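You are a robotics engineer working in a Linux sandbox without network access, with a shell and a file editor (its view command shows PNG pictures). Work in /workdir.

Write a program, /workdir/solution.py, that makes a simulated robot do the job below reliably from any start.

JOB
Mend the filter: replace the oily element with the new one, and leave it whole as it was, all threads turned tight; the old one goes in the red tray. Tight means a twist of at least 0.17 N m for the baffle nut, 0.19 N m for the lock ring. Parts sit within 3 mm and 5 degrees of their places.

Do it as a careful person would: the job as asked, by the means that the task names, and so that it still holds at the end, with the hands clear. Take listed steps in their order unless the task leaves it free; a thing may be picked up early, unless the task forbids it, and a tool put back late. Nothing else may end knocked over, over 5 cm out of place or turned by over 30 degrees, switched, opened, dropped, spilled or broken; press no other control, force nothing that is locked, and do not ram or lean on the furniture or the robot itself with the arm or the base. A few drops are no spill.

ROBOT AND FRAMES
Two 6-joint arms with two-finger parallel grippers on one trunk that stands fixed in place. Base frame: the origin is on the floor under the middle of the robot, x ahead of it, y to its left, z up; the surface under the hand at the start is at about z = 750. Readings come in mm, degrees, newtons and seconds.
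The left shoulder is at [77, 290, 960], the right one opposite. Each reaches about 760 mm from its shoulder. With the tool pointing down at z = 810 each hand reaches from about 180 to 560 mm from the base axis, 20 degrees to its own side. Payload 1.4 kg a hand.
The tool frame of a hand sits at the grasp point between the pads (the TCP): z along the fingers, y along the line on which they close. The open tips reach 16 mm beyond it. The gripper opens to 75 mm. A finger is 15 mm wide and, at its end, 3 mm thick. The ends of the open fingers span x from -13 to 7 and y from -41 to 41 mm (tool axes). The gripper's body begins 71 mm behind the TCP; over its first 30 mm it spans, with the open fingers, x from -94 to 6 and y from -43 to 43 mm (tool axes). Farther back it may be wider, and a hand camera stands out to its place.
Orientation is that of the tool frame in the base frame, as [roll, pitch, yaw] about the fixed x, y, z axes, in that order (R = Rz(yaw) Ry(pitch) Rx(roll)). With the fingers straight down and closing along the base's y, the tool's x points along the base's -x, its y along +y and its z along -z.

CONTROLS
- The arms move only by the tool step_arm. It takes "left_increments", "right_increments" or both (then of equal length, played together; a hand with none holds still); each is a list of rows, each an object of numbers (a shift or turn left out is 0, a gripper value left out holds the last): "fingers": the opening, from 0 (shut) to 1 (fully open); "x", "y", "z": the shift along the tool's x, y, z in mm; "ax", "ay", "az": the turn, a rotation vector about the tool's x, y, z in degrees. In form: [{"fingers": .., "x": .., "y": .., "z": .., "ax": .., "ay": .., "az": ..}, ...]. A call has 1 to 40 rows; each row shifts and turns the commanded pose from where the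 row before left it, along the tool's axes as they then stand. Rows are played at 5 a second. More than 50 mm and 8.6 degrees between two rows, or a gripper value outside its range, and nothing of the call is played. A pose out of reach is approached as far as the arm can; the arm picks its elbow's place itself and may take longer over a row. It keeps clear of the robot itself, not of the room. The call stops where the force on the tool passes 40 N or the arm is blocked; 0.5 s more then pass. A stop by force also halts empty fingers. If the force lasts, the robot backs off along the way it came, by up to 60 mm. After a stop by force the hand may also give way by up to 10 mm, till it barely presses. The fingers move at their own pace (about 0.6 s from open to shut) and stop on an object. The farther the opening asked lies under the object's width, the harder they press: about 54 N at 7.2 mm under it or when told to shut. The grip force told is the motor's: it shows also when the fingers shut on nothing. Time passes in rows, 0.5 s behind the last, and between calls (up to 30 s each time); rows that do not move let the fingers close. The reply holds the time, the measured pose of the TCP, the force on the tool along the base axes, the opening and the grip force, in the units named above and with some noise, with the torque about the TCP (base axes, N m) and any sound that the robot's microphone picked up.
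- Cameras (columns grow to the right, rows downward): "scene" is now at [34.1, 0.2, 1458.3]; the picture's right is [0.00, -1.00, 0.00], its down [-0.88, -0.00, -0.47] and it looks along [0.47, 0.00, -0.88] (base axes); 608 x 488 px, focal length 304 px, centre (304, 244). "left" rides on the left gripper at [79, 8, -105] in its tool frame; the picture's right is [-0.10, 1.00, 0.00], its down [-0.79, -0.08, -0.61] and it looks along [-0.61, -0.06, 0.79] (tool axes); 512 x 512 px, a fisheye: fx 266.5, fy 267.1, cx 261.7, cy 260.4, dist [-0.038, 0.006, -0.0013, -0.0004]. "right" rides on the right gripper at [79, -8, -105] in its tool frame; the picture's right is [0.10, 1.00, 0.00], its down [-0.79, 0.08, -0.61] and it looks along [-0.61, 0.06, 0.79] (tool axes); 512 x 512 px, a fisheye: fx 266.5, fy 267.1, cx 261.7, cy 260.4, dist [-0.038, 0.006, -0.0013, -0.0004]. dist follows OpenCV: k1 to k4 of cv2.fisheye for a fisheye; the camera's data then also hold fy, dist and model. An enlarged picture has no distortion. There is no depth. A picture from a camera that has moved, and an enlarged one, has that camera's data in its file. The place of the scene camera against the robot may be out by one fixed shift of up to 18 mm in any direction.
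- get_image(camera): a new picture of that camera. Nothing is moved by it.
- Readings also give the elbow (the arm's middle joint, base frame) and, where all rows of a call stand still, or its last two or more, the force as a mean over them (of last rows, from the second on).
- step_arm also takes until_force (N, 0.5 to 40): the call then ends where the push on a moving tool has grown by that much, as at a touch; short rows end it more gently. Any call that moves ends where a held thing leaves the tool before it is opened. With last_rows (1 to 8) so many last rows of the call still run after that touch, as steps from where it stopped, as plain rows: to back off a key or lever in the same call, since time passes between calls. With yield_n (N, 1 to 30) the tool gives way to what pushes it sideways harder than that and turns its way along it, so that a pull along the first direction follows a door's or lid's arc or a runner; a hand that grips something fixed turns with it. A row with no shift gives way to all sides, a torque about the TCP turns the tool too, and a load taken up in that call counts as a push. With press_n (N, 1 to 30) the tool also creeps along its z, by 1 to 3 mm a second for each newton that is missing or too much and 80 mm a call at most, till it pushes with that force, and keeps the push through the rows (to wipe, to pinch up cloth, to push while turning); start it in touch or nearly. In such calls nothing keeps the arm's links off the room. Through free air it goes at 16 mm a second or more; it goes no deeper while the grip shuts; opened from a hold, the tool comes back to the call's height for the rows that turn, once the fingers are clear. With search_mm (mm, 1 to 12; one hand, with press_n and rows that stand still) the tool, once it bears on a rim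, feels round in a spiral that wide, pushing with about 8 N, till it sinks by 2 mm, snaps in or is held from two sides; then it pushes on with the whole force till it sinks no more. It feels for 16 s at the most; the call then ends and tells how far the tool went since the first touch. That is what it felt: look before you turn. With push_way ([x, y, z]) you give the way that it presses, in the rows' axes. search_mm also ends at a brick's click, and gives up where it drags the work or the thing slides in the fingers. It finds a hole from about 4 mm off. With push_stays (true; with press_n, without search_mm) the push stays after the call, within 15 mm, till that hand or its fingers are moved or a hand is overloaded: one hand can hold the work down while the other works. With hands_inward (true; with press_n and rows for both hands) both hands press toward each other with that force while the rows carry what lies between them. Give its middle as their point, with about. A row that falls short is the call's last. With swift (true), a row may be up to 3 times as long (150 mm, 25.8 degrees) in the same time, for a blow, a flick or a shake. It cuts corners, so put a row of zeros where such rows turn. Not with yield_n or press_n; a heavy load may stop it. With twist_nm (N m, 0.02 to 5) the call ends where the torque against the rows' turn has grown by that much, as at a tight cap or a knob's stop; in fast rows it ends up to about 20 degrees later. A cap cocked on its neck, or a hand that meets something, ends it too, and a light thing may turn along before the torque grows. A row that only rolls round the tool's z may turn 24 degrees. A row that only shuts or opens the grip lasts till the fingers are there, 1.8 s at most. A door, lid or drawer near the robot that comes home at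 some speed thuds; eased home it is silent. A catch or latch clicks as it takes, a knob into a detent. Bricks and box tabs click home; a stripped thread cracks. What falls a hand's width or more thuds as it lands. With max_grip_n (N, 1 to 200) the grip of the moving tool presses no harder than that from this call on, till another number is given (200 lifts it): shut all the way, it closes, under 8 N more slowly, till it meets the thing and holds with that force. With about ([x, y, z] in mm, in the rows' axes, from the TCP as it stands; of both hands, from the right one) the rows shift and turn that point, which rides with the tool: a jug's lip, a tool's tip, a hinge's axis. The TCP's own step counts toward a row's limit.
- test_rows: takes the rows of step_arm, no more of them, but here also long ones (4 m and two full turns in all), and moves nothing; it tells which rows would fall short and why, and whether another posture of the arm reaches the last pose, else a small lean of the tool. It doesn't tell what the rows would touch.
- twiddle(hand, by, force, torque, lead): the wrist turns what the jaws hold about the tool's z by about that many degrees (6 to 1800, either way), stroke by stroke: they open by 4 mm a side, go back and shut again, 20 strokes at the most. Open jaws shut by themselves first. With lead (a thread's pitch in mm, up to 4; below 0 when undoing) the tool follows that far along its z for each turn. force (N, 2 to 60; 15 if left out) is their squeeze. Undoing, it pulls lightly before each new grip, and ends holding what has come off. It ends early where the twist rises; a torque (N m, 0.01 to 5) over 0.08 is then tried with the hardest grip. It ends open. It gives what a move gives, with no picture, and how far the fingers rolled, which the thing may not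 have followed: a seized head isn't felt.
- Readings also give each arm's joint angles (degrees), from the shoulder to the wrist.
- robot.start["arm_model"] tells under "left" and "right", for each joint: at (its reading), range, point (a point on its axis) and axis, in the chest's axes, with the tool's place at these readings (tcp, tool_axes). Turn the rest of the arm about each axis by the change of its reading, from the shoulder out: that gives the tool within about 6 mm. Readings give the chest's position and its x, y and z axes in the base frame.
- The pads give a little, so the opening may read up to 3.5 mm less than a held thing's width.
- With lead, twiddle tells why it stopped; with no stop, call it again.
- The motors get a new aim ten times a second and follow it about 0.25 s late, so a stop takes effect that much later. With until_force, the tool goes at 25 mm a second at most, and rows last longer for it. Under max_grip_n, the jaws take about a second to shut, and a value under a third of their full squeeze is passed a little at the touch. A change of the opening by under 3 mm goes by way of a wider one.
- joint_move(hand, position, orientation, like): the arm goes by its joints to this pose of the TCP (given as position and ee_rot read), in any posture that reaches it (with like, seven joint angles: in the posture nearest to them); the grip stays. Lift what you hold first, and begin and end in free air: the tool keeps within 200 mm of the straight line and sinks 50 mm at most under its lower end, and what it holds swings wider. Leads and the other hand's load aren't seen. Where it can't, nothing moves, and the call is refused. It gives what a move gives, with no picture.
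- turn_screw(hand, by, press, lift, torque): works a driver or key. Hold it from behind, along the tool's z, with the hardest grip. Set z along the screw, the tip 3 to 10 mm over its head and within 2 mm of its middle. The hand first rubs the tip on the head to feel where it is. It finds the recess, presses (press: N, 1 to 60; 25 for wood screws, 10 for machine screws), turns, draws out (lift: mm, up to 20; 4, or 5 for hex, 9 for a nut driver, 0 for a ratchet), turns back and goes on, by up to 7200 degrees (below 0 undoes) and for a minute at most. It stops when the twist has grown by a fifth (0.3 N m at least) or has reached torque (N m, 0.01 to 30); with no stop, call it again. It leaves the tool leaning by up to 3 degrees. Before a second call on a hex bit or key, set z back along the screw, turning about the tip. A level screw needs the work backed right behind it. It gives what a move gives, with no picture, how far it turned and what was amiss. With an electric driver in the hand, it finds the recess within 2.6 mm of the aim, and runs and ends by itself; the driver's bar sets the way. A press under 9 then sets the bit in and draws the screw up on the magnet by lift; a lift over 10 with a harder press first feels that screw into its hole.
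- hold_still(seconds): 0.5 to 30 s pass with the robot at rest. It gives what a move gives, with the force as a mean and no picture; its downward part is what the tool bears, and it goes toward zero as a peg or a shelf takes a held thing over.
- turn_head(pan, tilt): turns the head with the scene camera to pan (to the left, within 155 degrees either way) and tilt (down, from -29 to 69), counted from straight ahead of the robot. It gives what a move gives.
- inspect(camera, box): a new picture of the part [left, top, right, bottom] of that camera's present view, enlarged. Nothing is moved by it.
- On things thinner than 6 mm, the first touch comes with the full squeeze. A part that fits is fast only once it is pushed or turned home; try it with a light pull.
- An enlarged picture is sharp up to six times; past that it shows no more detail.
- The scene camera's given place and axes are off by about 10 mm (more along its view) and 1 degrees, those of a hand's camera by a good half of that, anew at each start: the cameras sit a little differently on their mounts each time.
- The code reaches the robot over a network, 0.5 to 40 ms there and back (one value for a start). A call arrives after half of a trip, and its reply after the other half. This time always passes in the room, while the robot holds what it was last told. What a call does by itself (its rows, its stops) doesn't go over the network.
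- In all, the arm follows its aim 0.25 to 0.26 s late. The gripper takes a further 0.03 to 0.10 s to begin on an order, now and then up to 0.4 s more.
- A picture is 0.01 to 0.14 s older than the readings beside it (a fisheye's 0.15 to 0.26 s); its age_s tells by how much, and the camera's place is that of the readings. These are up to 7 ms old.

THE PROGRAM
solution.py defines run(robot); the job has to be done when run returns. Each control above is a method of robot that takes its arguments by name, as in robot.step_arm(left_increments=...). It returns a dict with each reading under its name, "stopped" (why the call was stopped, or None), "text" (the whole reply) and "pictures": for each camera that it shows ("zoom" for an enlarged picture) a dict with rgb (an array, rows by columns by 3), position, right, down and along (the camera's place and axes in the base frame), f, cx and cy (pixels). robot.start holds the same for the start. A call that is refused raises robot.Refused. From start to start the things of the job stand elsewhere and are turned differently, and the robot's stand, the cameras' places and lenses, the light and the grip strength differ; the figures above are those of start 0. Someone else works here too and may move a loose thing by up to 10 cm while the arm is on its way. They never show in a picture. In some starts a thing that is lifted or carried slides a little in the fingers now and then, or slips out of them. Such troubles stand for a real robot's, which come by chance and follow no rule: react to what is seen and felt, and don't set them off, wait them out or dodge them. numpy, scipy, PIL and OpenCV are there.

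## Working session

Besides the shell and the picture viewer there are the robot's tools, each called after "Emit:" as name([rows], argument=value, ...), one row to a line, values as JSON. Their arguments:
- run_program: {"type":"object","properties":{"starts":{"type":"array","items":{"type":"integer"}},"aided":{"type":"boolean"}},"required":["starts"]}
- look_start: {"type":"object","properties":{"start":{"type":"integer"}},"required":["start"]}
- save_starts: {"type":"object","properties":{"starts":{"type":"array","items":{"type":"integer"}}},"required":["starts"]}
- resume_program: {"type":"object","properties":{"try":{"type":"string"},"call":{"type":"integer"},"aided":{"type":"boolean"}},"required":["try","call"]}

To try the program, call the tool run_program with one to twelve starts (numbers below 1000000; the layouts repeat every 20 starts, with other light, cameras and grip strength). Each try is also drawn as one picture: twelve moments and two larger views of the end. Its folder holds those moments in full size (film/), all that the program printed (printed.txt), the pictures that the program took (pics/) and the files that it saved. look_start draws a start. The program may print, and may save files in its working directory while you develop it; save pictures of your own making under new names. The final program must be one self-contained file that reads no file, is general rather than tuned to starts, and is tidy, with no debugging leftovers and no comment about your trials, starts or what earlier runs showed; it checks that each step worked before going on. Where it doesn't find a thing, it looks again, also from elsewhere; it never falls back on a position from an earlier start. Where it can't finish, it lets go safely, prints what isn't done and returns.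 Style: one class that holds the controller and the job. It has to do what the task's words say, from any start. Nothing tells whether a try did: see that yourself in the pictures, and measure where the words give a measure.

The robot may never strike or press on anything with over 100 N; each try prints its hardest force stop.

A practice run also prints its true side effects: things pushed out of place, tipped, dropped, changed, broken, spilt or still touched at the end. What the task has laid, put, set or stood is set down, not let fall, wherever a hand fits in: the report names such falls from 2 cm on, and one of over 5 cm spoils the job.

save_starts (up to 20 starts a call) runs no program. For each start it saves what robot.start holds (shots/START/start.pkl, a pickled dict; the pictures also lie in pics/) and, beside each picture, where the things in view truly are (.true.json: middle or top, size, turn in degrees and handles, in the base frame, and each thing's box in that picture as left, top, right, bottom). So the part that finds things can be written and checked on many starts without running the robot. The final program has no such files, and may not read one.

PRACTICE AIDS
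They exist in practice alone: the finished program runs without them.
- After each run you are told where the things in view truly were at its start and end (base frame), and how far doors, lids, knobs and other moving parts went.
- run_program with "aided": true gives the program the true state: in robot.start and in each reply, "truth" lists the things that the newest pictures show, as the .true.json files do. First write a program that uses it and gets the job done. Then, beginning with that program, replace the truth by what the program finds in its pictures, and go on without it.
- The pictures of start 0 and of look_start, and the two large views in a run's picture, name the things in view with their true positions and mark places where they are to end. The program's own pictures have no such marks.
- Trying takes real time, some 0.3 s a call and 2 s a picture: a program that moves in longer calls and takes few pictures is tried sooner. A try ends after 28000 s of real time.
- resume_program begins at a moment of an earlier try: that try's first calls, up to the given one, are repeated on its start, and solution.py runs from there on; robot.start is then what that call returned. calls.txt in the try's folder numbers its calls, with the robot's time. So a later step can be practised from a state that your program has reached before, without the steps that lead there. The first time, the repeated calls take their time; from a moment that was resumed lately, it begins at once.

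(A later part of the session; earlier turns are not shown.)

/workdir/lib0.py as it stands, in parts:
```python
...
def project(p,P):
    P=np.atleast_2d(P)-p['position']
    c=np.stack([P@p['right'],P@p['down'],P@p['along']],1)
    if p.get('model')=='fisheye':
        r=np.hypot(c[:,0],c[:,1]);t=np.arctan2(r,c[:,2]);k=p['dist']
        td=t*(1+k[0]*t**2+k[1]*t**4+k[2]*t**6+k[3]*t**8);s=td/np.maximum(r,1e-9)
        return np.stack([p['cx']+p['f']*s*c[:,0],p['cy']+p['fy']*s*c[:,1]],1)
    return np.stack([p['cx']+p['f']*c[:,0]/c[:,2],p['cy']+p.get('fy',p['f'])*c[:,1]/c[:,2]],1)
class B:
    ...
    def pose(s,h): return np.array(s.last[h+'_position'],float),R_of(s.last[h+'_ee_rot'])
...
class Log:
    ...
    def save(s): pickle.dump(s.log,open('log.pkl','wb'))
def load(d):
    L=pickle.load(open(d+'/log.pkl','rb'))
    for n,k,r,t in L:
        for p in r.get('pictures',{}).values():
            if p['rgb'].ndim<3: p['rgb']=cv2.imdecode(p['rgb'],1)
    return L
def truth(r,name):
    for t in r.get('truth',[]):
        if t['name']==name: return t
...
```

View /workdir/v/a.png

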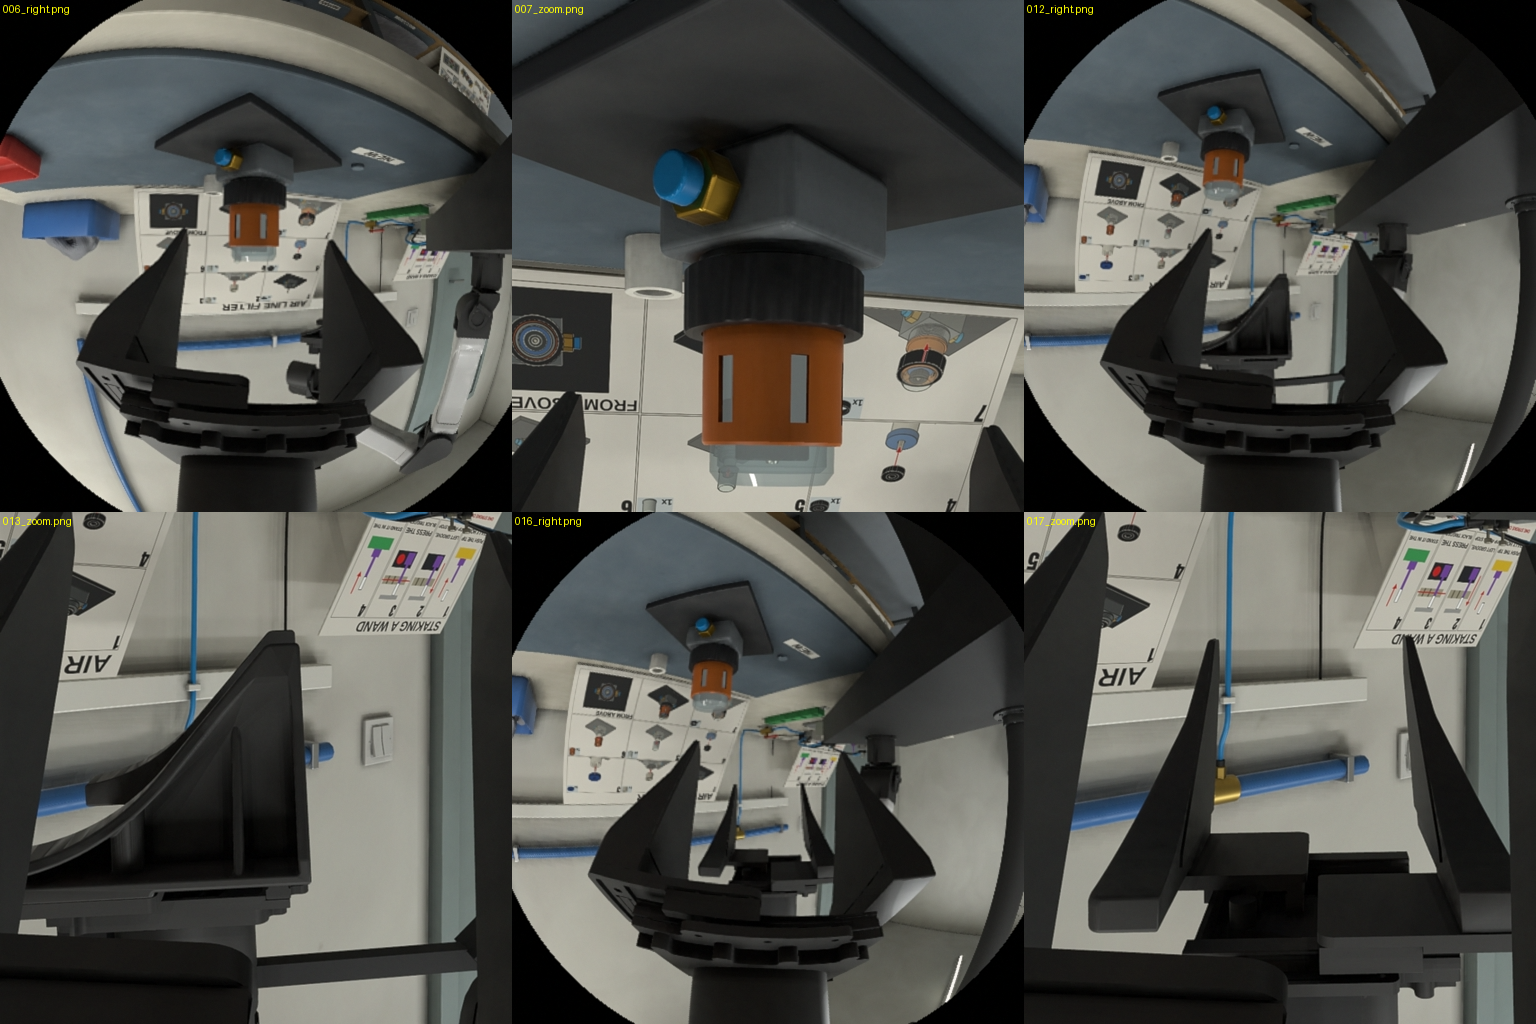

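```bash
cd /workdir; cat > vis.py <<'EOF'
from collections import namedtuple

import cv2
import numpy as np
from scipy.spatial.transform import Rotation

UP = np.array([0.0, 0.0, 1.0])


# ---------------------------------------------------------------- geometry
def rot(vector):
    """Rotation matrix of a rotation vector in degrees."""
    return cv2.Rodrigues(np.radians(np.asarray(vector, float)))[0]


def rotvec(matrix):
    return np.degrees(Rotation.from_matrix(matrix[:3, :3]).as_rotvec())


def frame(shift=(0, 0, 0), turn=(0, 0, 0)):
    result = np.eye(4)
    result[:3, :3] = rot(turn) if np.ndim(turn) == 1 else turn
    result[:3, 3] = shift
    return result


def inv(pose):
    return frame(-pose[:3, 3] @ pose[:3, :3], pose[:3, :3].T)


def carry(pose, points):
    return np.asarray(points, float) @ pose[:3, :3].T + pose[:3, 3]


def unit(vectors):
    return vectors / (np.linalg.norm(vectors, axis=-1, keepdims=True) + 1e-12)


def dot(a, b):
    return (a * b).sum(-1)


# ------------------------------------------------------------------ solids
Solid = namedtuple('Solid', 'colour low high outer inner corners fillet place sharp')


def tube(colour, low, high, outer, inner=0.0, fillet=0.3, place=np.eye(4), sharp=1.0):
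    return Solid(np.array(colour, float), low, high, outer, inner, None, fillet, place, sharp)


def prism(colour, low, high, corners, fillet=0.3, place=np.eye(4), sharp=1.0):
    return Solid(np.array(colour, float), low, high, 0, 0, np.array(corners, float), fillet, place, sharp)


def box(colour, low, high, half_x, half_y, **more):
    return prism(colour, low, high, [(half_x, -half_y), (half_x, half_y), (-half_x, half_y), (-half_x, -half_y)], **more)


def placed(pose, solids):
    return [solid._replace(place=pose @ solid.place) for solid in solids]


def side_normals(solid):
    sides = unit(np.roll(solid.corners, -1, 0) - solid.corners)
    return np.stack([sides[:, 1], -sides[:, 0], 0 * sides[:, 0]], 1)


def hit(solid, eye, rays):
    """Distance and surface normal at which each ray meets a solid, in the solid's own frame."""
    normals, reach = np.array([UP, -UP]), np.array([solid.high, -solid.low])
    if solid.corners is not None:
        sides = side_normals(solid)
        normals, reach = np.vstack([normals, sides]), np.r_[reach, dot(sides[:, :2], solid.corners)]
    slope = rays @ normals.T + 1e-12
    cross = (reach - normals @ eye) / slope
    entry = np.where(slope < 0, cross, -np.inf)
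    near, far = entry.max(1), np.where(slope > 0, cross, np.inf).min(1)
    normal = normals[entry.argmax(1)]
    if solid.corners is None:
        square = dot(rays[:, :2], rays[:, :2]) + 1e-12
        middle = -(rays[:, :2] @ eye[:2]) / square
        for radius, sign in ((solid.outer, 1), (solid.inner, -1)):
            half = middle ** 2 - (eye[:2] @ eye[:2] - radius ** 2) / square
            root = np.sqrt(np.maximum(half, 0))
            if sign > 0:
                wall, far = middle - root, np.where(half > 0, np.minimum(far, middle + root), -np.inf)
                on_wall = wall > near
            else:
                wall, on_wall = middle + root, abs(near - middle) < root
            near = np.where(on_wall, wall, near)
            radial = sign * unit((eye + near[:, None] * rays) * [1, 1, 0])
            normal = np.where(on_wall[:, None], radial, normal)
    return np.where((near < far) & (near > 0), near, np.inf), normal


def cast(solids, rays, up):
    """What the camera sees along each ray: distance, solid number, normal and shaded colour."""
    distance, number = np.full(len(rays), np.inf), np.full(len(rays), -1)
    normal, colour = np.zeros((len(rays), 3)), np.full((len(rays), 3), 100.0)
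    for index, solid in enumerate(solids):
        turn = solid.place[:3, :3]
        far, face = hit(solid, -solid.place[:3, 3] @ turn, rays @ turn)
        nearer = far < distance
        distance[nearer], number[nearer] = far[nearer], index
        normal[nearer], colour[nearer] = face[nearer] @ turn.T, solid.colour
    return distance, number, normal, colour * (0.6 + 0.4 * np.clip(normal @ up, 0, 1))[:, None]


def edges(solid, spacing):
    """Points along a solid's edges in the camera frame: sharp, as they show with the fillet, and tangents."""
    eye = -solid.place[:3, 3] @ solid.place[:3, :3]
    runs = []

    def line(start, end, first, second):
        count = max(2, int(np.linalg.norm(end - start) / spacing))
        points = start + np.linspace(0.08, 0.92, count)[:, None] * (end - start)
        runs.append(np.broadcast_arrays(points, unit(end - start), first, second))

    if solid.corners is None:
        for radius, sign in ((solid.outer, 1), (solid.inner, -1)):
            if radius > 0:
                angles = np.linspace(0, 2 * np.pi, max(12, int(2 * np.pi * radius / spacing)), endpoint=False)
                radial = np.stack([np.cos(angles), np.sin(angles), 0 * angles], 1)
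                for height, cap in ((solid.high, UP), (solid.low, -UP)):
                    runs.append(np.broadcast_arrays(radius * radial + height * UP, np.cross(UP, radial), sign * radial, cap))
        away = np.hypot(eye[0], eye[1])
        for sign in (1, -1) if away > solid.outer else ():
            angle = np.arctan2(eye[1], eye[0]) + sign * np.arccos(solid.outer / away)
            radial = np.array([np.cos(angle), np.sin(angle), 0])
            line(solid.outer * radial + solid.low * UP, solid.outer * radial + solid.high * UP, radial, 0 * UP)
    else:
        corners, sides = np.c_[solid.corners, 0 * solid.corners[:, 0]], side_normals(solid)
        for i, corner in enumerate(corners):
            for height, cap in ((solid.high, UP), (solid.low, -UP)):
                line(corners[i - 1] + height * UP, corner + height * UP, sides[i - 1], cap)
            line(corner + solid.low * UP, corner + solid.high * UP, sides[i - 1], sides[i])
    points, tangents, first, second = (np.vstack(column) for column in zip(*runs))
    sight, outward = eye - points, unit(first + second)
    grazing = unit(np.cross(tangents, sight))
    grazing *= np.sign(dot(grazing, outward))[:, None]
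    crease = (dot(first, sight) > 0) & (dot(second, sight) > 0)
    centre = -outward / dot(outward, first)[:, None]
    shown = points + solid.fillet * (centre + np.where(crease[:, None], outward, grazing))
    return carry(solid.place, points), carry(solid.place, shown), tangents @ solid.place[:3, :3].T, crease


# ---------------------------------------------------------------- pictures
TONES = np.array([[0.3, 0.4, 0.3], [-1.2, 0.0, 1.2], [-0.6, 1.2, -0.6]])
Marks = namedtuple('Marks', 'points pixels normals filters contrast weights solid')


def pixels_of(picture, points):
    return picture['f'] * points[..., :2] / points[..., 2:] + [picture['cx'], picture['cy']]


def rays_of(picture, pixels):
    flat = (np.asarray(pixels, float) - [picture['cx'], picture['cy']]) / picture['f']
    return unit(np.concatenate([flat, np.ones_like(flat[..., :1])], -1))


def marks_of(picture, solids, others, up, spacing):
    """The edge points of some solids that the picture should show, with the change of colour across each."""
    parts = [edges(solid, spacing) for solid in solids]
    sharp, shown, tangents, crease = (np.concatenate(column) for column in zip(*parts))
    owner = np.concatenate([np.full(len(part[0]), i) for i, part in enumerate(parts)])
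    weights = np.array([solid.sharp for solid in solids])[owner]
    pixels = pixels_of(picture, sharp)
    height, width = picture['rgb'].shape[:2]
    keep = (weights > 0) & (sharp[:, 2] > 5) & np.all((pixels > 3) & (pixels < [width - 4, height - 4]), 1)
    sharp, shown, tangents, owner, pixels, weights = (a[keep] for a in (sharp, shown, tangents, owner, pixels, weights))
    along = unit(pixels_of(picture, sharp + 0.01 * tangents) - pixels)
    normals = np.stack([along[:, 1], -along[:, 0]], 1)
    offsets = np.array([-3.0, -0.05, 0.05, 3.0])[:, None, None] * normals
    distance, number, face, colour = cast(solids + others, rays_of(picture, pixels + offsets).reshape(-1, 3), up)
    distance, number, face = distance.reshape(4, -1), number.reshape(4, -1), face.reshape(4, -1, 3)
    tones = np.log(colour.reshape(4, -1, 3) + 12) @ TONES.T
    change = (tones[2] + tones[3] - tones[0] - tones[1]) / 2
    contrast = np.linalg.norm(change, axis=1)
    clean = (number[0] == number[1]) & (number[2] == number[3]) & (dot(face[0], face[1]) > 0.5) & (dot(face[2], face[3]) > 0.5)
    keep = (abs(distance[1:3].min(0) - np.linalg.norm(sharp, axis=1)) < 3) & (contrast > 0.15)
    keep &= np.linalg.norm(tones[2] - tones[1], axis=1) > 0.1
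    weights = weights * np.where(clean, 1, 0.2) * np.where(number[1] == number[2], 0.3, 1)
    return Marks(*(a[keep] for a in (shown, pixels_of(picture, shown), normals, unit(change) @ TONES, contrast, weights, owner)))


def responses(picture, marks, reach):
    """Strength of the expected change of colour along each mark's normal."""
    steps = np.arange(-reach - 2, reach + 2.01, 0.5)
    spots = marks.pixels[:, None] + steps[:, None] * marks.normals[:, None]
    along = marks.normals[:, None, ::-1] * [1, -1]
    image = picture['rgb'].astype(np.float32)
    profile = sum(cv2.remap(image, (spots + side * along).astype(np.float32), None, cv2.INTER_CUBIC,
                            borderMode=cv2.BORDER_REPLICATE) for side in (-2, -1, 0, 1, 2)) / 5
    profile = (profile + 12) / (profile.mean(1, keepdims=True) + 12)
    signal = dot(profile, marks.filters[:, None])
    kernel = np.array([-1, -2.5, -3.5, -2.5, 0, 2.5, 3.5, 2.5, 1]) / 9.5
    return steps[4:-4], np.lib.stride_tricks.sliding_window_view(signal, 9, axis=1) @ kernel


def find_edges(picture, marks, reach):
    """Offset of the picture's edge from each mark, and how clearly it shows (0 to 1)."""
    steps, strength = responses(picture, marks, reach)
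    inner = strength[:, 1:-1]
    peaks = (inner >= strength[:, :-2]) & (inner > strength[:, 2:])
    rated = np.where(peaks, inner * (1 - 0.4 * (steps[1:-1] / reach) ** 2), 0)
    best, rows = rated.argmax(1), np.arange(len(rated))
    before, at, after = (strength[rows, best + k] for k in range(3))
    offsets = steps[best + 1] + 0.25 * np.clip((after - before) / (2 * at - before - after + 1e-9), -1, 1)
    return offsets, np.clip((rated[rows, best] - 0.03) / np.minimum(0.3 * marks.contrast, 0.15), 0, 1)


def best_shift(picture, marks, reach, step):
    """The shift of all marks, within reach pixels, at which the picture fits them best, and its score."""
    key = ('slopes', step)
    if key not in picture:
        image = np.log(cv2.GaussianBlur(picture['rgb'].astype(np.float32), (0, 0), 0.6 * step) + 12)
        picture[key] = [cv2.Sobel(image, cv2.CV_32F, dx, 1 - dx) * (0.19 * step) for dx in (1, 0)]
    steps = np.arange(-(reach // step), reach // step + 1) * step
    shifts = np.stack(np.meshgrid(steps, steps), -1).reshape(-1, 2)
    spots = (marks.pixels[:, None] + shifts).astype(np.float32)
    strength = sum((cv2.remap(slope, spots, None, cv2.INTER_LINEAR) @ (marks.filters * marks.normals[:, [i]]).astype(np.float32)[..., None])[..., 0]
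                   for i, slope in enumerate(picture[key]))
    scores = marks.weights @ np.clip(strength / np.minimum(0.5 * marks.contrast, 0.3)[:, None], -0.3, 1) / marks.weights.sum()
    return shifts[scores.argmax()], scores.max()


def camera_pose(picture):
    left, _, right = np.linalg.svd(np.stack([picture['right'], picture['down'], picture['along']], 1))
    return frame(picture['position'], left @ right)
EOF
cat > mod0.py <<'EOF'
from vis import *
from PIL import Image
BOARD=(100,118,130);PLATE=(72,73,73);GREY=(130,136,140);BRASS=(170,130,35);CYAN=(50,150,215);BLACK=(48,48,50);ORANGE=(215,115,50);CLEAR=(190,205,205)
D0=dict(pt=10,bx=30,by=30,bt=42,fz=26,hr=10.5,h1=42,cr=7,c1=52,rr=29.5,rt=64,gr=24,gt=101,gi=21.5,wr=21,wt=114,px=80,py=60)
def head(d):
    S=[box(PLATE,0,d['pt'],d['px'],d['py'],fillet=1.5),box(GREY,d['pt']-3,d['bt'],d['bx'],d['by'],fillet=3)]
    a=np.radians(np.arange(6)*60+d.get('ha',0))
    for s in (90,-90):
        P=frame((0,0,d['fz']),(0,s,0))
        S+=[prism(BRASS,d['bx']-1,d['h1'],d['hr']*np.c_[np.cos(a),np.sin(a)],place=P,fillet=.6,sharp=.5),tube(CYAN,d['h1']-1,d['c1'],d['cr'],place=P,fillet=1)]
    return S
def top(d):
    return [tube(BLACK,44,d['rt'],d['rr'],d['gr']-1,fillet=.8,sharp=.3),tube(ORANGE,57,d['gt'],d['gr'],d['gi'],fillet=.5),tube(CLEAR,54,d['wt'],d['wr'],fillet=1,sharp=.3)]
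def ground(): return [box(BOARD,-9,0,900,900)]
def fingers(gap,m=0):
    out=[]
    for s in (1,-1):
        P=frame((0,s*(gap/2+4),0),(90,0,0))
        out.append(prism((60,60,58),-4-m,4+m,[(7+m,-70),(7+m,16+m),(-3-m,16+m),(-60,-70)],place=P))
    return out
def fit_pose(p,T,solids,others,stages=(8,5,3,2),spacing=2.5,prior=None):
    "T body->camera"
    for reach in stages:
        up=T[:3,2];M=marks_of(p,placed(T,solids),placed(T,ground())+others,up,spacing)
        off,cl=find_edges(p,M,reach);P=carry(inv(T),M.points);tg=M.pixels+off[:,None]*M.normals
        for it in range(4):
            f=lambda x:dot(pixels_of(p,carry(T@frame(x[:3],x[3:]),P))-tg,M.normals)
            r=f(np.zeros(6));J=np.stack([(f(e*1e-3)-r)/1e-3 for e in np.eye(6)],1)
            w=cl*M.weights/(1+(r/(reach/4))**2)
            x=-np.linalg.solve(J.T@(J*w[:,None])+np.eye(6)*1e-2,J.T@(w*r));T=T@frame(x[:3],x[3:])
    return T,M,r,cl
def coarse(p,T,solids,others,reach=90,hyp=None):
    best=None
    for a,k in hyp or [(a,1) for a in (-5,0,5)]:
        T1=T@frame(turn=(0,0,a));T1[:3,3]*=k
        M=marks_of(p,placed(T1,solids),placed(T1,ground())+others,T1[:3,2],5)
        s,sc=best_shift(p,M,reach,4)
        if best is None or sc>best[0]: best=(sc,T1,s,M.pixels.mean(0))
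    sc,T,s,m=best
    return frame(turn=np.degrees(np.cross(rays_of(p,m),rays_of(p,m+s))))@T,sc
def draw(p,M,r,cl,name=None,k=2):
    im=cv2.resize(p['rgb'],None,fx=k,fy=k,interpolation=cv2.INTER_CUBIC)
    for u,e,c,w in zip(M.pixels,r,cl,M.weights):
        cv2.circle(im,(int((u[0]*k+(k-1)/2)*16),int((u[1]*k+(k-1)/2)*16)),16,(0,255,0) if abs(e)<1 and c>.3 else (255,0,0),-1,shift=4)
    if name: Image.fromarray(im).save(name)
    return im
def tool_of(r,h): return frame(r[h+'_position'],Rotation.from_euler('xyz',r[h+'_ee_rot'],degrees=True).as_matrix())
EOF
cat > an3.py <<'EOF'
from mod0 import *
from lib0 import load,truth
import time
V=[]
for d,idx,h in (('runs/005_start0',[0],'right'),('runs/004_start0',[0,9,20],'left')):
    L=load(d);t=truth(L[0][2],'filter head');H=frame(t['centre'][:2]+[759],(0,0,t['yaw']));i=0
    for n,k,r,tag in L:
        if 'left_position' in r: last=r
        if n=='inspect':
            if i in idx:
                t0=time.time()
                p=r['pictures']['zoom'];C=inv(camera_pose(p));S=head(D0)+top(D0);O=placed(C@tool_of(last,h),fingers(75,3))
                T,sc=coarse(p,C@H,S,O);t1=time.time();T,M,e,cl=fit_pose(p,T,S,O,stages=(14,10,8,5,3,2));print(sc,np.mean((abs(e)<1)*cl),t1-t0,time.time()-t1);V.append(draw(p,M,e,cl)[100:900,100:900])
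            i+=1
Image.fromarray(np.vstack([np.hstack(V[:2]),np.hstack(V[2:])])).save('v/a.png')
EOF
python3 an3.py
```

```text
0.5040469754236362 0.5156163064087484 0.08523750305175781 0.12926793098449707
0.48988528317665947 0.3396866610246885 0.08365178108215332 0.13325810432434082
0.40483060497651824 0.4559125750724965 0.08386468887329102 0.1328573226928711
0.5005666119613876 0.39530766087704733 0.08191585540771484 0.13417506217956543
```

View /workdir/v/a.png

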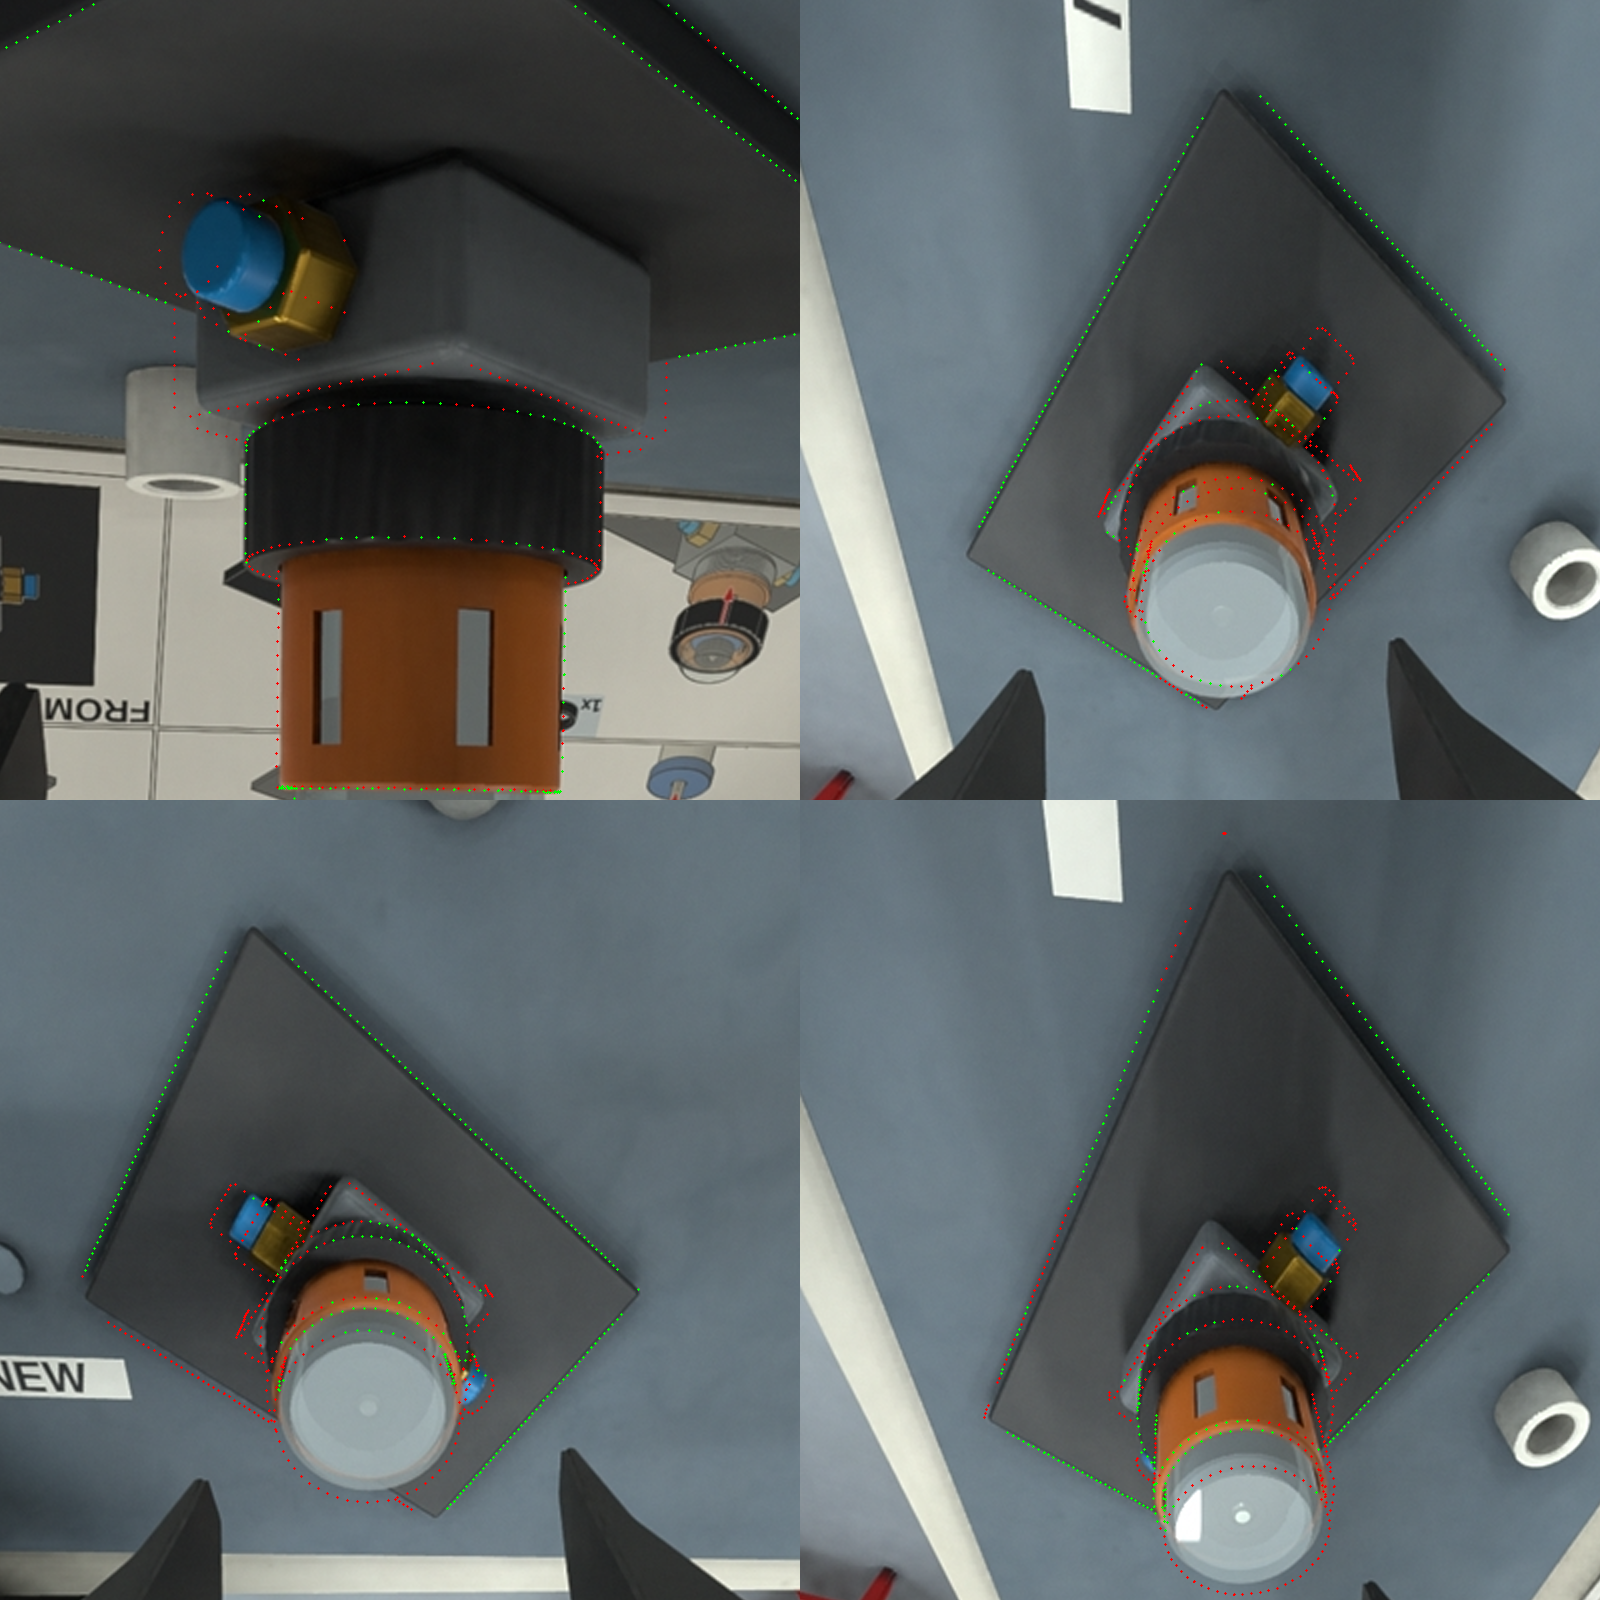

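```bash
cd /workdir; python3 - <<'EOF'
s=open('vis.py').read()
s=s.replace("Marks = namedtuple('Marks', 'points pixels normals filters contrast weights solid')","Marks = namedtuple('Marks', 'points pixels normals filters contrast weights index')")
s=s.replace("""    sharp, shown, tangents, owner, pixels, weights = (a[keep] for a in (sharp, shown, tangents, owner, pixels, weights))
""","""    owner = np.arange(len(sharp))
    sharp, shown, tangents, owner, pixels, weights = (a[keep] for a in (sharp, shown, tangents, owner, pixels, weights))
""")
s=s.replace("""    change = (tones[2] + tones[3] - tones[0] - tones[1]) / 2
""","""    change = (tones[2] + tones[3] - tones[0] - tones[1]) / 2
    in_corner = (number[1] != number[2]) & (distance[1:3].max(0) < distance[1:3].min(0) + 2)
    change[in_corner, 0] *= 0.5
""")
s=s.replace("""steps = np.arange(-reach - 2, reach + 2.01, 0.5)""","""steps = np.arange(-reach - 5, reach + 5.01, 0.5)""")
s=s.replace("""    kernel = np.array([-1, -2.5, -3.5, -2.5, 0, 2.5, 3.5, 2.5, 1]) / 9.5
    return steps[4:-4], np.lib.stride_tricks.sliding_window_view(signal, 9, axis=1) @ kernel
""","""    taps = np.arange(-5, 5.01, 0.5)
    narrow, wide = (taps * np.exp(-0.5 * (taps / width) ** 2) for width in (1.0, 2.2))
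    kernel = narrow / (narrow @ taps) - 0.9 * wide / (wide @ taps)
    return steps[10:-10], np.lib.stride_tricks.sliding_window_view(signal, 21, axis=1) @ (1.5 * kernel / kernel[10:].sum())
""")
open('vis.py','w').write(s)
EOF
cat >> mod0.py <<'EOF'
def bundle(views,model,d,free,stages=(8,5,3,2,2),spacing=2,ground_on=True):
    "views: dicts p,T,O. model(d,view)->solids"
    for reach in stages:
        A=np.zeros((len(free),)*2);b=np.zeros(len(free));keep=[]
        for v in views:
            p=v['p'];S=model(d,v);v['T'],M,r,cl=fit_pose(p,v['T'],S,v['O'],stages=(reach,),spacing=spacing);T=v['T']
            M=marks_of(p,placed(T,S),placed(T,ground())+v['O'],T[:3,2],spacing);off,cl=find_edges(p,M,reach);r=-off
            def f(dd,x):
                E=np.vstack([edges(s,spacing)[1] for s in placed(T@frame(x[:3],x[3:]),model(dd,v))])
                return len(E),dot(pixels_of(p,E[np.minimum(M.index,len(E)-1)])-M.pixels,M.normals)
            n0,f0=f(d,np.zeros(6))
            def der(k,e):
                for h in (1e-5,-1e-5):
                    n,g=f({**d,k:d[k]+h} if k else d,e*h)
                    if n==n0: return (g-f0)/h
                return 0*f0
            Jp=np.stack([der(None,e) for e in np.eye(6)],1);Jd=np.stack([der(k,np.zeros(6)) for k in free],1)
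            w=cl*M.weights/(1+(r/(reach/4))**2)
            Hi=np.linalg.inv(Jp.T@(Jp*w[:,None])+np.eye(6)*1e-2);X=Jp.T@(Jd*w[:,None]);g=Jp.T@(w*r)
            A+=Jd.T@(Jd*w[:,None])-X.T@Hi@X;b+=Jd.T@(w*r)-X.T@Hi@g;keep.append((Hi,X,g));v['last']=(M,r,cl)
        x=-np.linalg.solve(A+np.eye(len(free))*.05,b)
        for v,(Hi,X,g) in zip(views,keep):
            y=-Hi@(g+X@x);v['T']=v['T']@frame(y[:3],y[3:])
        d={**d,**{k:d[k]+a for k,a in zip(free,x)}}
    sd=np.sqrt(np.diag(np.linalg.inv(A+np.eye(len(free))*.05)))
    print(' '.join(f'{k}={d[k]:.2f}({s:.2f})' for k,s in zip(free,sd)))
    print('inl',np.round([np.average((abs(v['last'][1])<1)*v['last'][2],weights=v['last'][0].weights) for v in views],2))
    return d
def views_of(d,h,sel=None):
    from lib0 import load,truth
    L=load(d);t=truth(L[0][2],'filter head');H=frame(t['centre'][:2]+[759],(0,0,t['yaw']));out=[]
    for n,k,r,tag in L:
        if 'left_position' in r: last=r
        if n=='inspect':
            p=r['pictures']['zoom'];C=inv(camera_pose(p));cam=k['camera']
            O=placed(C@tool_of(last,cam),fingers(last[cam+'_finger_gap'],3)) if cam!='scene' else []
            out.append(dict(p=p,T=C@H,O=O,H=H,last_r=last,tag=tag,cam=cam,truth=r.get('truth')))
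    return out if sel is None else [out[i] for i in sel]
EOF
cat > an4.py <<'EOF'
from mod0 import *
import pickle
d=dict(D0,bx=27,by=27,bt=40,fz=25,h1=38,c1=46,hr=10,gr=23.5,gi=21,wr=20.5)
V=views_of('runs/005_start0','right',[0])+views_of('runs/004_start0','left',[0,1,2,3,7,8,9,12,13,14,15,18,19,20])+views_of('runs/004_start4','left',[0,2,7,9,13,20])
m=lambda d,v:head(d)+top(d)
for v in V:
    v['T'],sc=coarse(v['p'],v['T'],m(d,v),v['O']);v['T']=fit_pose(v['p'],v['T'],m(d,v),v['O'],stages=(12,8))[0]
free='pt bx by bt fz hr h1 cr c1 rr rt gr gi wr wt'.split()
d=bundle(V,m,d,free,stages=(8,8,5,5,3))
d=bundle(V,m,d,free,stages=(3,3,2,2))
pickle.dump(d,open('d.pkl','wb'))
I=[draw(V[i]['p'],*V[i]['last'])[100:900,100:900] for i in (0,1,7,14)]
Image.fromarray(np.vstack([np.hstack(I[:2]),np.hstack(I[2:])])).save('v/a.png')
EOF
python3 an4.py
```

```text
pt=9.75(0.06) bx=27.78(0.06) by=27.86(0.06) bt=39.45(0.10) fz=24.96(0.10) hr=10.00(4.47) h1=39.80(0.10) cr=6.47(0.05) c1=47.88(0.06) rr=29.44(0.05) rt=64.06(0.18) gr=23.50(0.03) gi=21.31(0.05) wr=21.02(0.06) wt=110.61(0.16)
inl [0.79 0.57 0.83 0.76 0.93 0.78 0.88 0.84 0.81 0.79 0.9  0.93 0.61 0.79
 0.87 0.56 0.83 0.63 0.89 0.87 0.89]
pt=9.74(0.06) bx=27.85(0.07) by=27.92(0.07) bt=39.43(0.11) fz=24.92(0.11) hr=10.00(4.47) h1=39.89(0.10) cr=6.46(0.05) c1=47.95(0.07) rr=29.50(0.05) rt=64.06(0.21) gr=23.49(0.04) gi=21.41(0.06) wr=21.07(0.07) wt=110.43(0.19)
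inl [0.78 0.59 0.8  0.76 0.93 0.8  0.77 0.85 0.81 0.77 0.89 0.92 0.63 0.81
 0.86 0.54 0.83 0.6  0.9  0.86 0.88]
```

View /workdir/v/a.png

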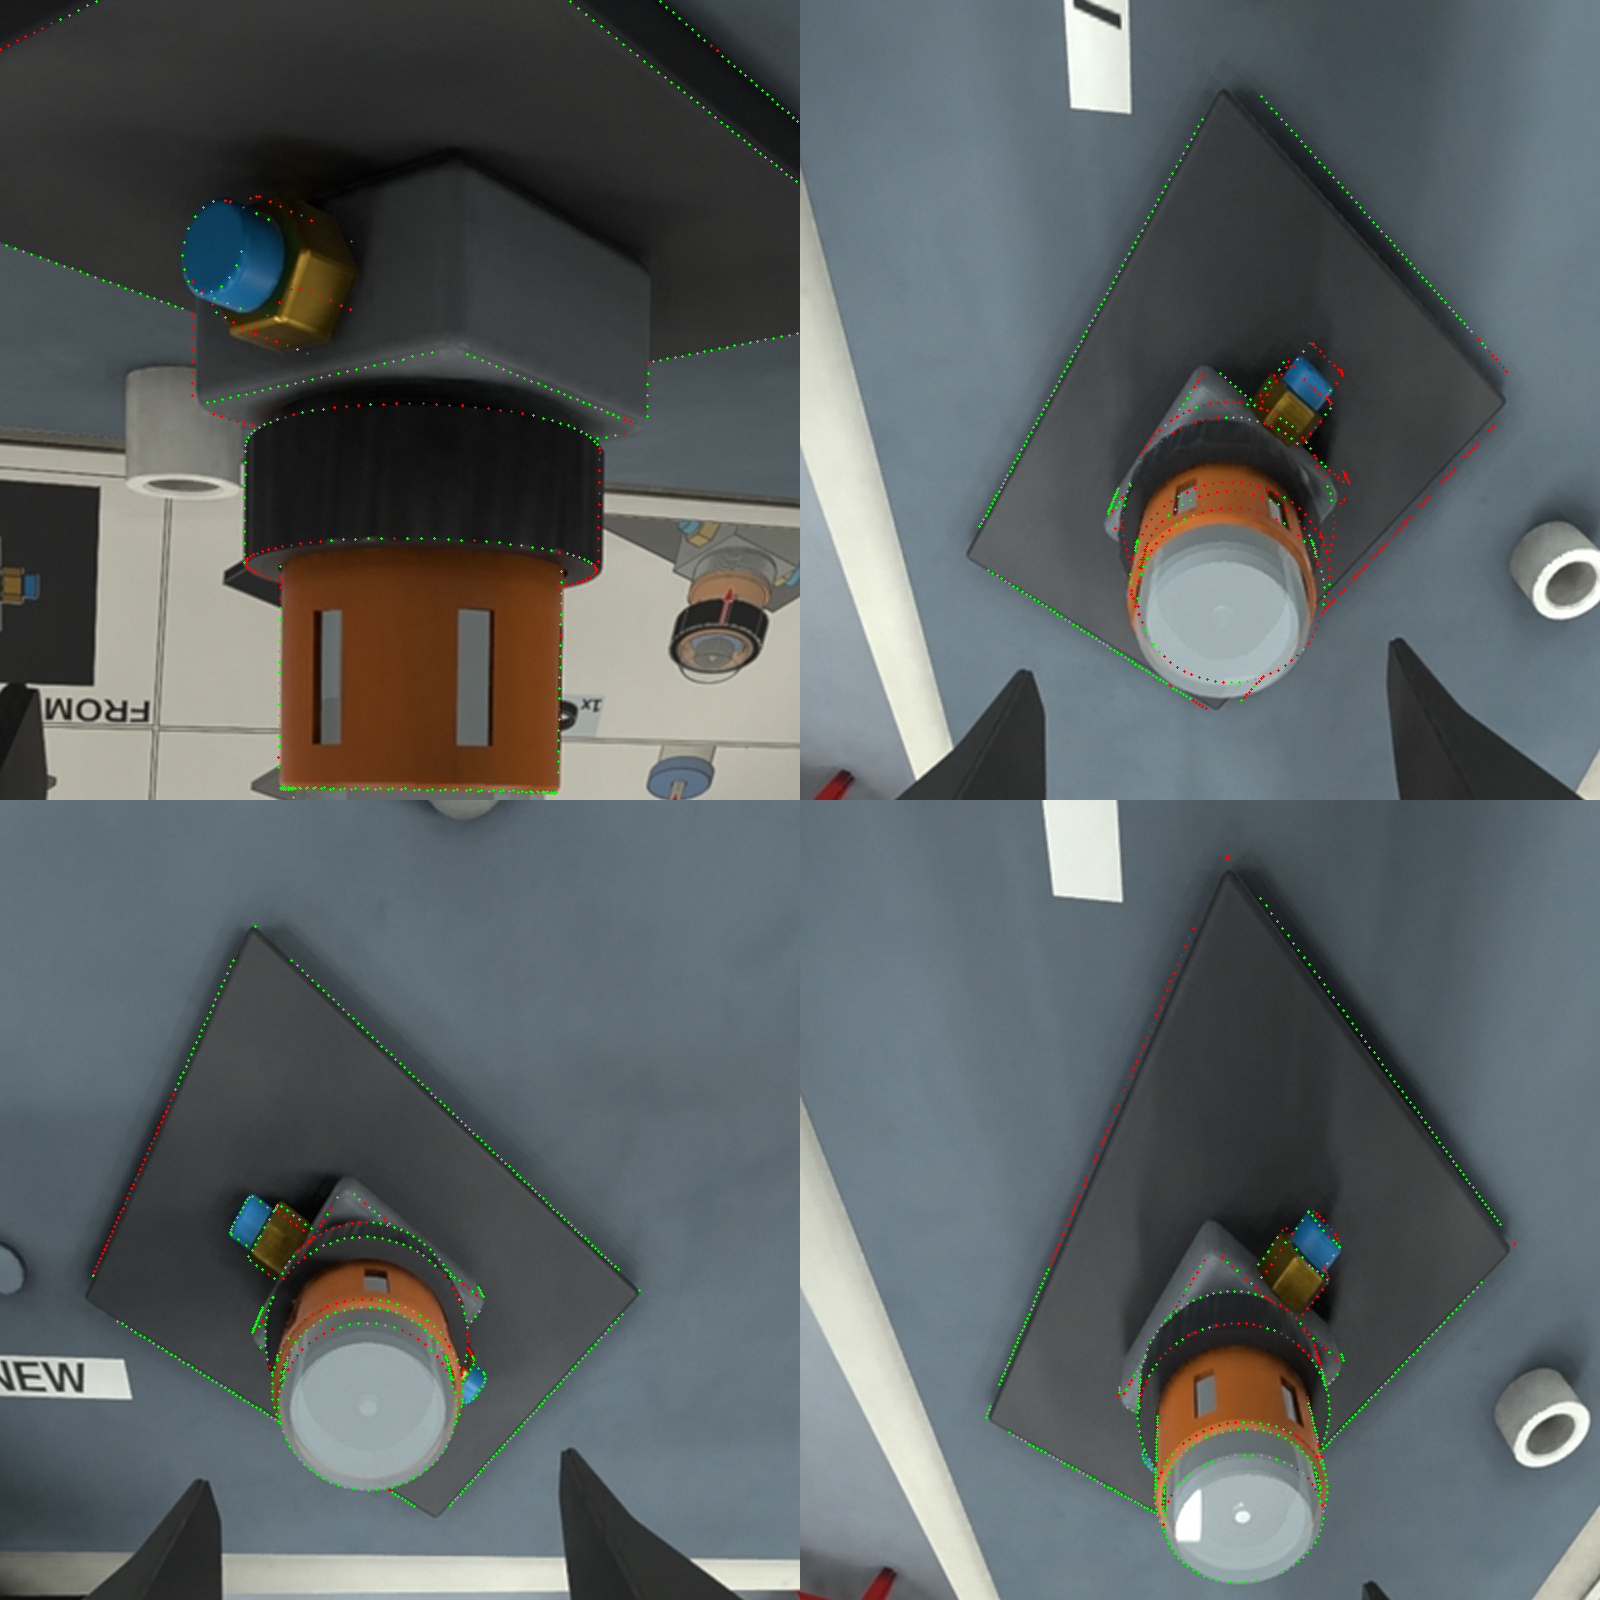

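```bash
cd /workdir; python3 - <<'EOF'
s=open('vis.py').read()
a=s.index("def marks_of");b=s.index("def responses")
s=s[:a]+'''def marks_of(picture, solids, others, up, spacing):
    """The edge points of some solids that the picture should show, with the change of colour across each."""
    parts = [edges(solid, spacing) for solid in solids]
    sharp, shown, tangents = (np.concatenate(column) for column in zip(*parts))
    owner = np.concatenate([np.full(len(part[0]), i) for i, part in enumerate(parts)])
    weights = np.array([solid.sharp for solid in solids])[owner]
    pixels = pixels_of(picture, sharp)
    height, width = picture['rgb'].shape[:2]
    keep = (weights > 0) & (sharp[:, 2] > 5) & np.all((pixels > 3) & (pixels < [width - 4, height - 4]), 1)
    index = np.flatnonzero(keep)
    sharp, shown, tangents, owner, pixels, weights = (a[keep] for a in (sharp, shown, tangents, owner, pixels, weights))
    along = unit(pixels_of(picture, sharp + 0.01 * tangents) - pixels)
    normals = np.stack([along[:, 1], -along[:, 0]], 1)
    rays = rays_of(picture, pixels + np.array([-3.0, -0.05, 0.05, 3.0])[:, None, None] * normals)
    distance, number, face, colour = cast(solids + others, rays, up)
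    beside = np.linalg.norm(np.cross(np.minimum(distance, 1e4)[..., None] * rays - sharp, up), axis=-1)
    shadow = np.where((number != owner) & (face @ up > 0.7), np.minimum(0.55 + beside / 20, 1), 1)
    tones = np.log(colour * shadow[..., None] + 12) @ TONES.T
    change = (tones[2] + tones[3] - tones[0] - tones[1]) / 2
    contrast = np.linalg.norm(change, axis=1)
    keep = (abs(distance[1:3].min(0) - np.linalg.norm(sharp, axis=1)) < 3) & (contrast > 0.15)
    keep &= np.linalg.norm(tones[2] - tones[1], axis=1) > 0.1
    for near, far in ((1, 0), (2, 3)):
        weights = weights * np.where((number[near] == number[far]) & (dot(face[near], face[far]) > 0.5), 1, 0.25)
    weights = weights * np.where(number[1] == number[2], 0.3, 1) * np.minimum(contrast / 0.4, 1)
    return Marks(*(a[keep] for a in (shown, pixels_of(picture, shown), normals, unit(change) @ TONES, contrast, weights, index)))


'''+s[b:]
s=s.replace('''    distance, number = np.full(len(rays), np.inf), np.full(len(rays), -1)
    normal, colour = np.zeros((len(rays), 3)), np.full((len(rays), 3), 100.0)
''','''    shape = rays.shape[:-1]
    distance, number = np.full(shape, np.inf), np.full(shape, -1)
    normal, colour = np.zeros(rays.shape), np.full(rays.shape, 100.0)
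''').replace('''        far, face = hit(solid, -solid.place[:3, 3] @ turn, rays @ turn)
''','''        far, face = hit(solid, -solid.place[:3, 3] @ turn, rays.reshape(-1, 3) @ turn)
        far, face = far.reshape(shape), face.reshape(rays.shape)
''').replace("np.clip(normal @ up, 0, 1))[:, None]","np.clip(normal @ up, 0, 1))[..., None]")
s=s.replace("tangents @ solid.place[:3, :3].T, crease","tangents @ solid.place[:3, :3].T")
s=s.replace('''    def line(start, end, first, second):
        count = max(2, int(np.linalg.norm(end - start) / spacing))
        points = start + np.linspace(0.08, 0.92, count)[:, None] * (end - start)
        runs.append(np.broadcast_arrays(points, unit(end - start), first, second))
''','''    def line(start, end, first, second):
        length = np.linalg.norm(end - start)
        margin = min(0.3, (1 + 1.5 * solid.fillet) / length)
        points = start + np.linspace(margin, 1 - margin, max(2, int(length / spacing)))[:, None] * (end - start)
        runs.append(np.broadcast_arrays(points, unit(end - start), first, second))
''')
s=s.replace("shown = points + solid.fillet * (centre","fillet = np.where(second[:, [2]] < 0, min(solid.fillet, 0.5), solid.fillet)\n    shown = points + fillet * (centre")
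open('vis.py','w').write(s)
s=open('mod0.py').read()
a=s.index("def head(");b=s.index("def ground")
s=s[:a]+'''def head(d):
    S=[box(PLATE,0,d['pt'],d['px'],d['py'],fillet=d['pf'],sharp=.6),box(GREY,d['pt'],d['bt'],d['bx'],d['by'],fillet=d['bf'],sharp=.6)]
    a=np.radians(np.arange(6)*60+d.get('ha',0))
    for s in (90,-90):
        P=frame((0,0,d['fz']),(0,s,0))
        S+=[prism(BRASS,d['bx'],d['h1'],d['hr']*np.c_[np.cos(a),np.sin(a)],place=P,fillet=.6,sharp=.5),tube(CYAN,d['h1'],d['c1'],d['cr'],place=P,fillet=d['cf'],sharp=1.5)]
    return S
def top(d):
    return [tube(BLACK,44,d['rt'],d['rr'],d['gr']-1,fillet=.8,sharp=.3),tube(ORANGE,d['rt'],d['gt'],d['gr'],d['gi'],fillet=d['gf'],sharp=1.5),tube(CLEAR,54,d['wt'],d['wr'],fillet=d['wf'],sharp=.3)]
'''+s[b:]
s=s.replace("D0=dict(","D0=dict(pf=1.5,bf=3,cf=1,gf=.5,wf=3,ha=30,")
open('mod0.py','w').write(s)
EOF
sed -i "s/^d=dict.*/d=dict(D0,bx=28,by=28,bt=40,fz=25,h1=40,c1=48,cr=6.5,hr=9.9,gr=23.5,gi=21.5,wr=21,wt=112)/; s/wr wt'/wr wt pf bf cf gf wf'/" an4.py; python3 an4.py
```

```text
pt=9.67(0.09) bx=27.53(0.05) by=27.37(0.05) bt=38.97(0.14) fz=24.64(0.08) hr=10.05(0.06) h1=39.88(0.07) cr=6.49(0.04) c1=47.79(0.07) rr=29.48(0.05) rt=63.97(0.09) gr=23.55(0.03) gi=21.43(0.06) wr=20.85(0.09) wt=110.50(0.20) pf=1.83(0.26) bf=1.95(0.21) cf=0.44(0.18) gf=-0.35(0.14) wf=0.22(0.40)
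inl [0.72 0.89 0.88 0.86 0.95 0.91 0.88 0.85 0.89 0.9  0.9  0.91 0.9  0.87
 0.88 0.9  0.91 0.87 0.93 0.87 0.86]
pt=9.76(0.10) bx=27.50(0.06) by=27.33(0.06) bt=39.34(0.23) fz=24.75(0.08) hr=10.11(0.06) h1=39.93(0.07) cr=6.47(0.04) c1=47.86(0.08) rr=29.48(0.05) rt=64.09(0.10) gr=23.57(0.03) gi=21.47(0.06) wr=20.88(0.09) wt=110.59(0.20) pf=1.60(0.29) bf=1.86(0.22) cf=0.54(0.20) gf=-0.47(0.15) wf=0.21(0.41)
inl [0.72 0.88 0.87 0.85 0.95 0.9  0.86 0.86 0.89 0.9  0.89 0.9  0.89 0.87
 0.87 0.88 0.91 0.86 0.92 0.87 0.85]
```

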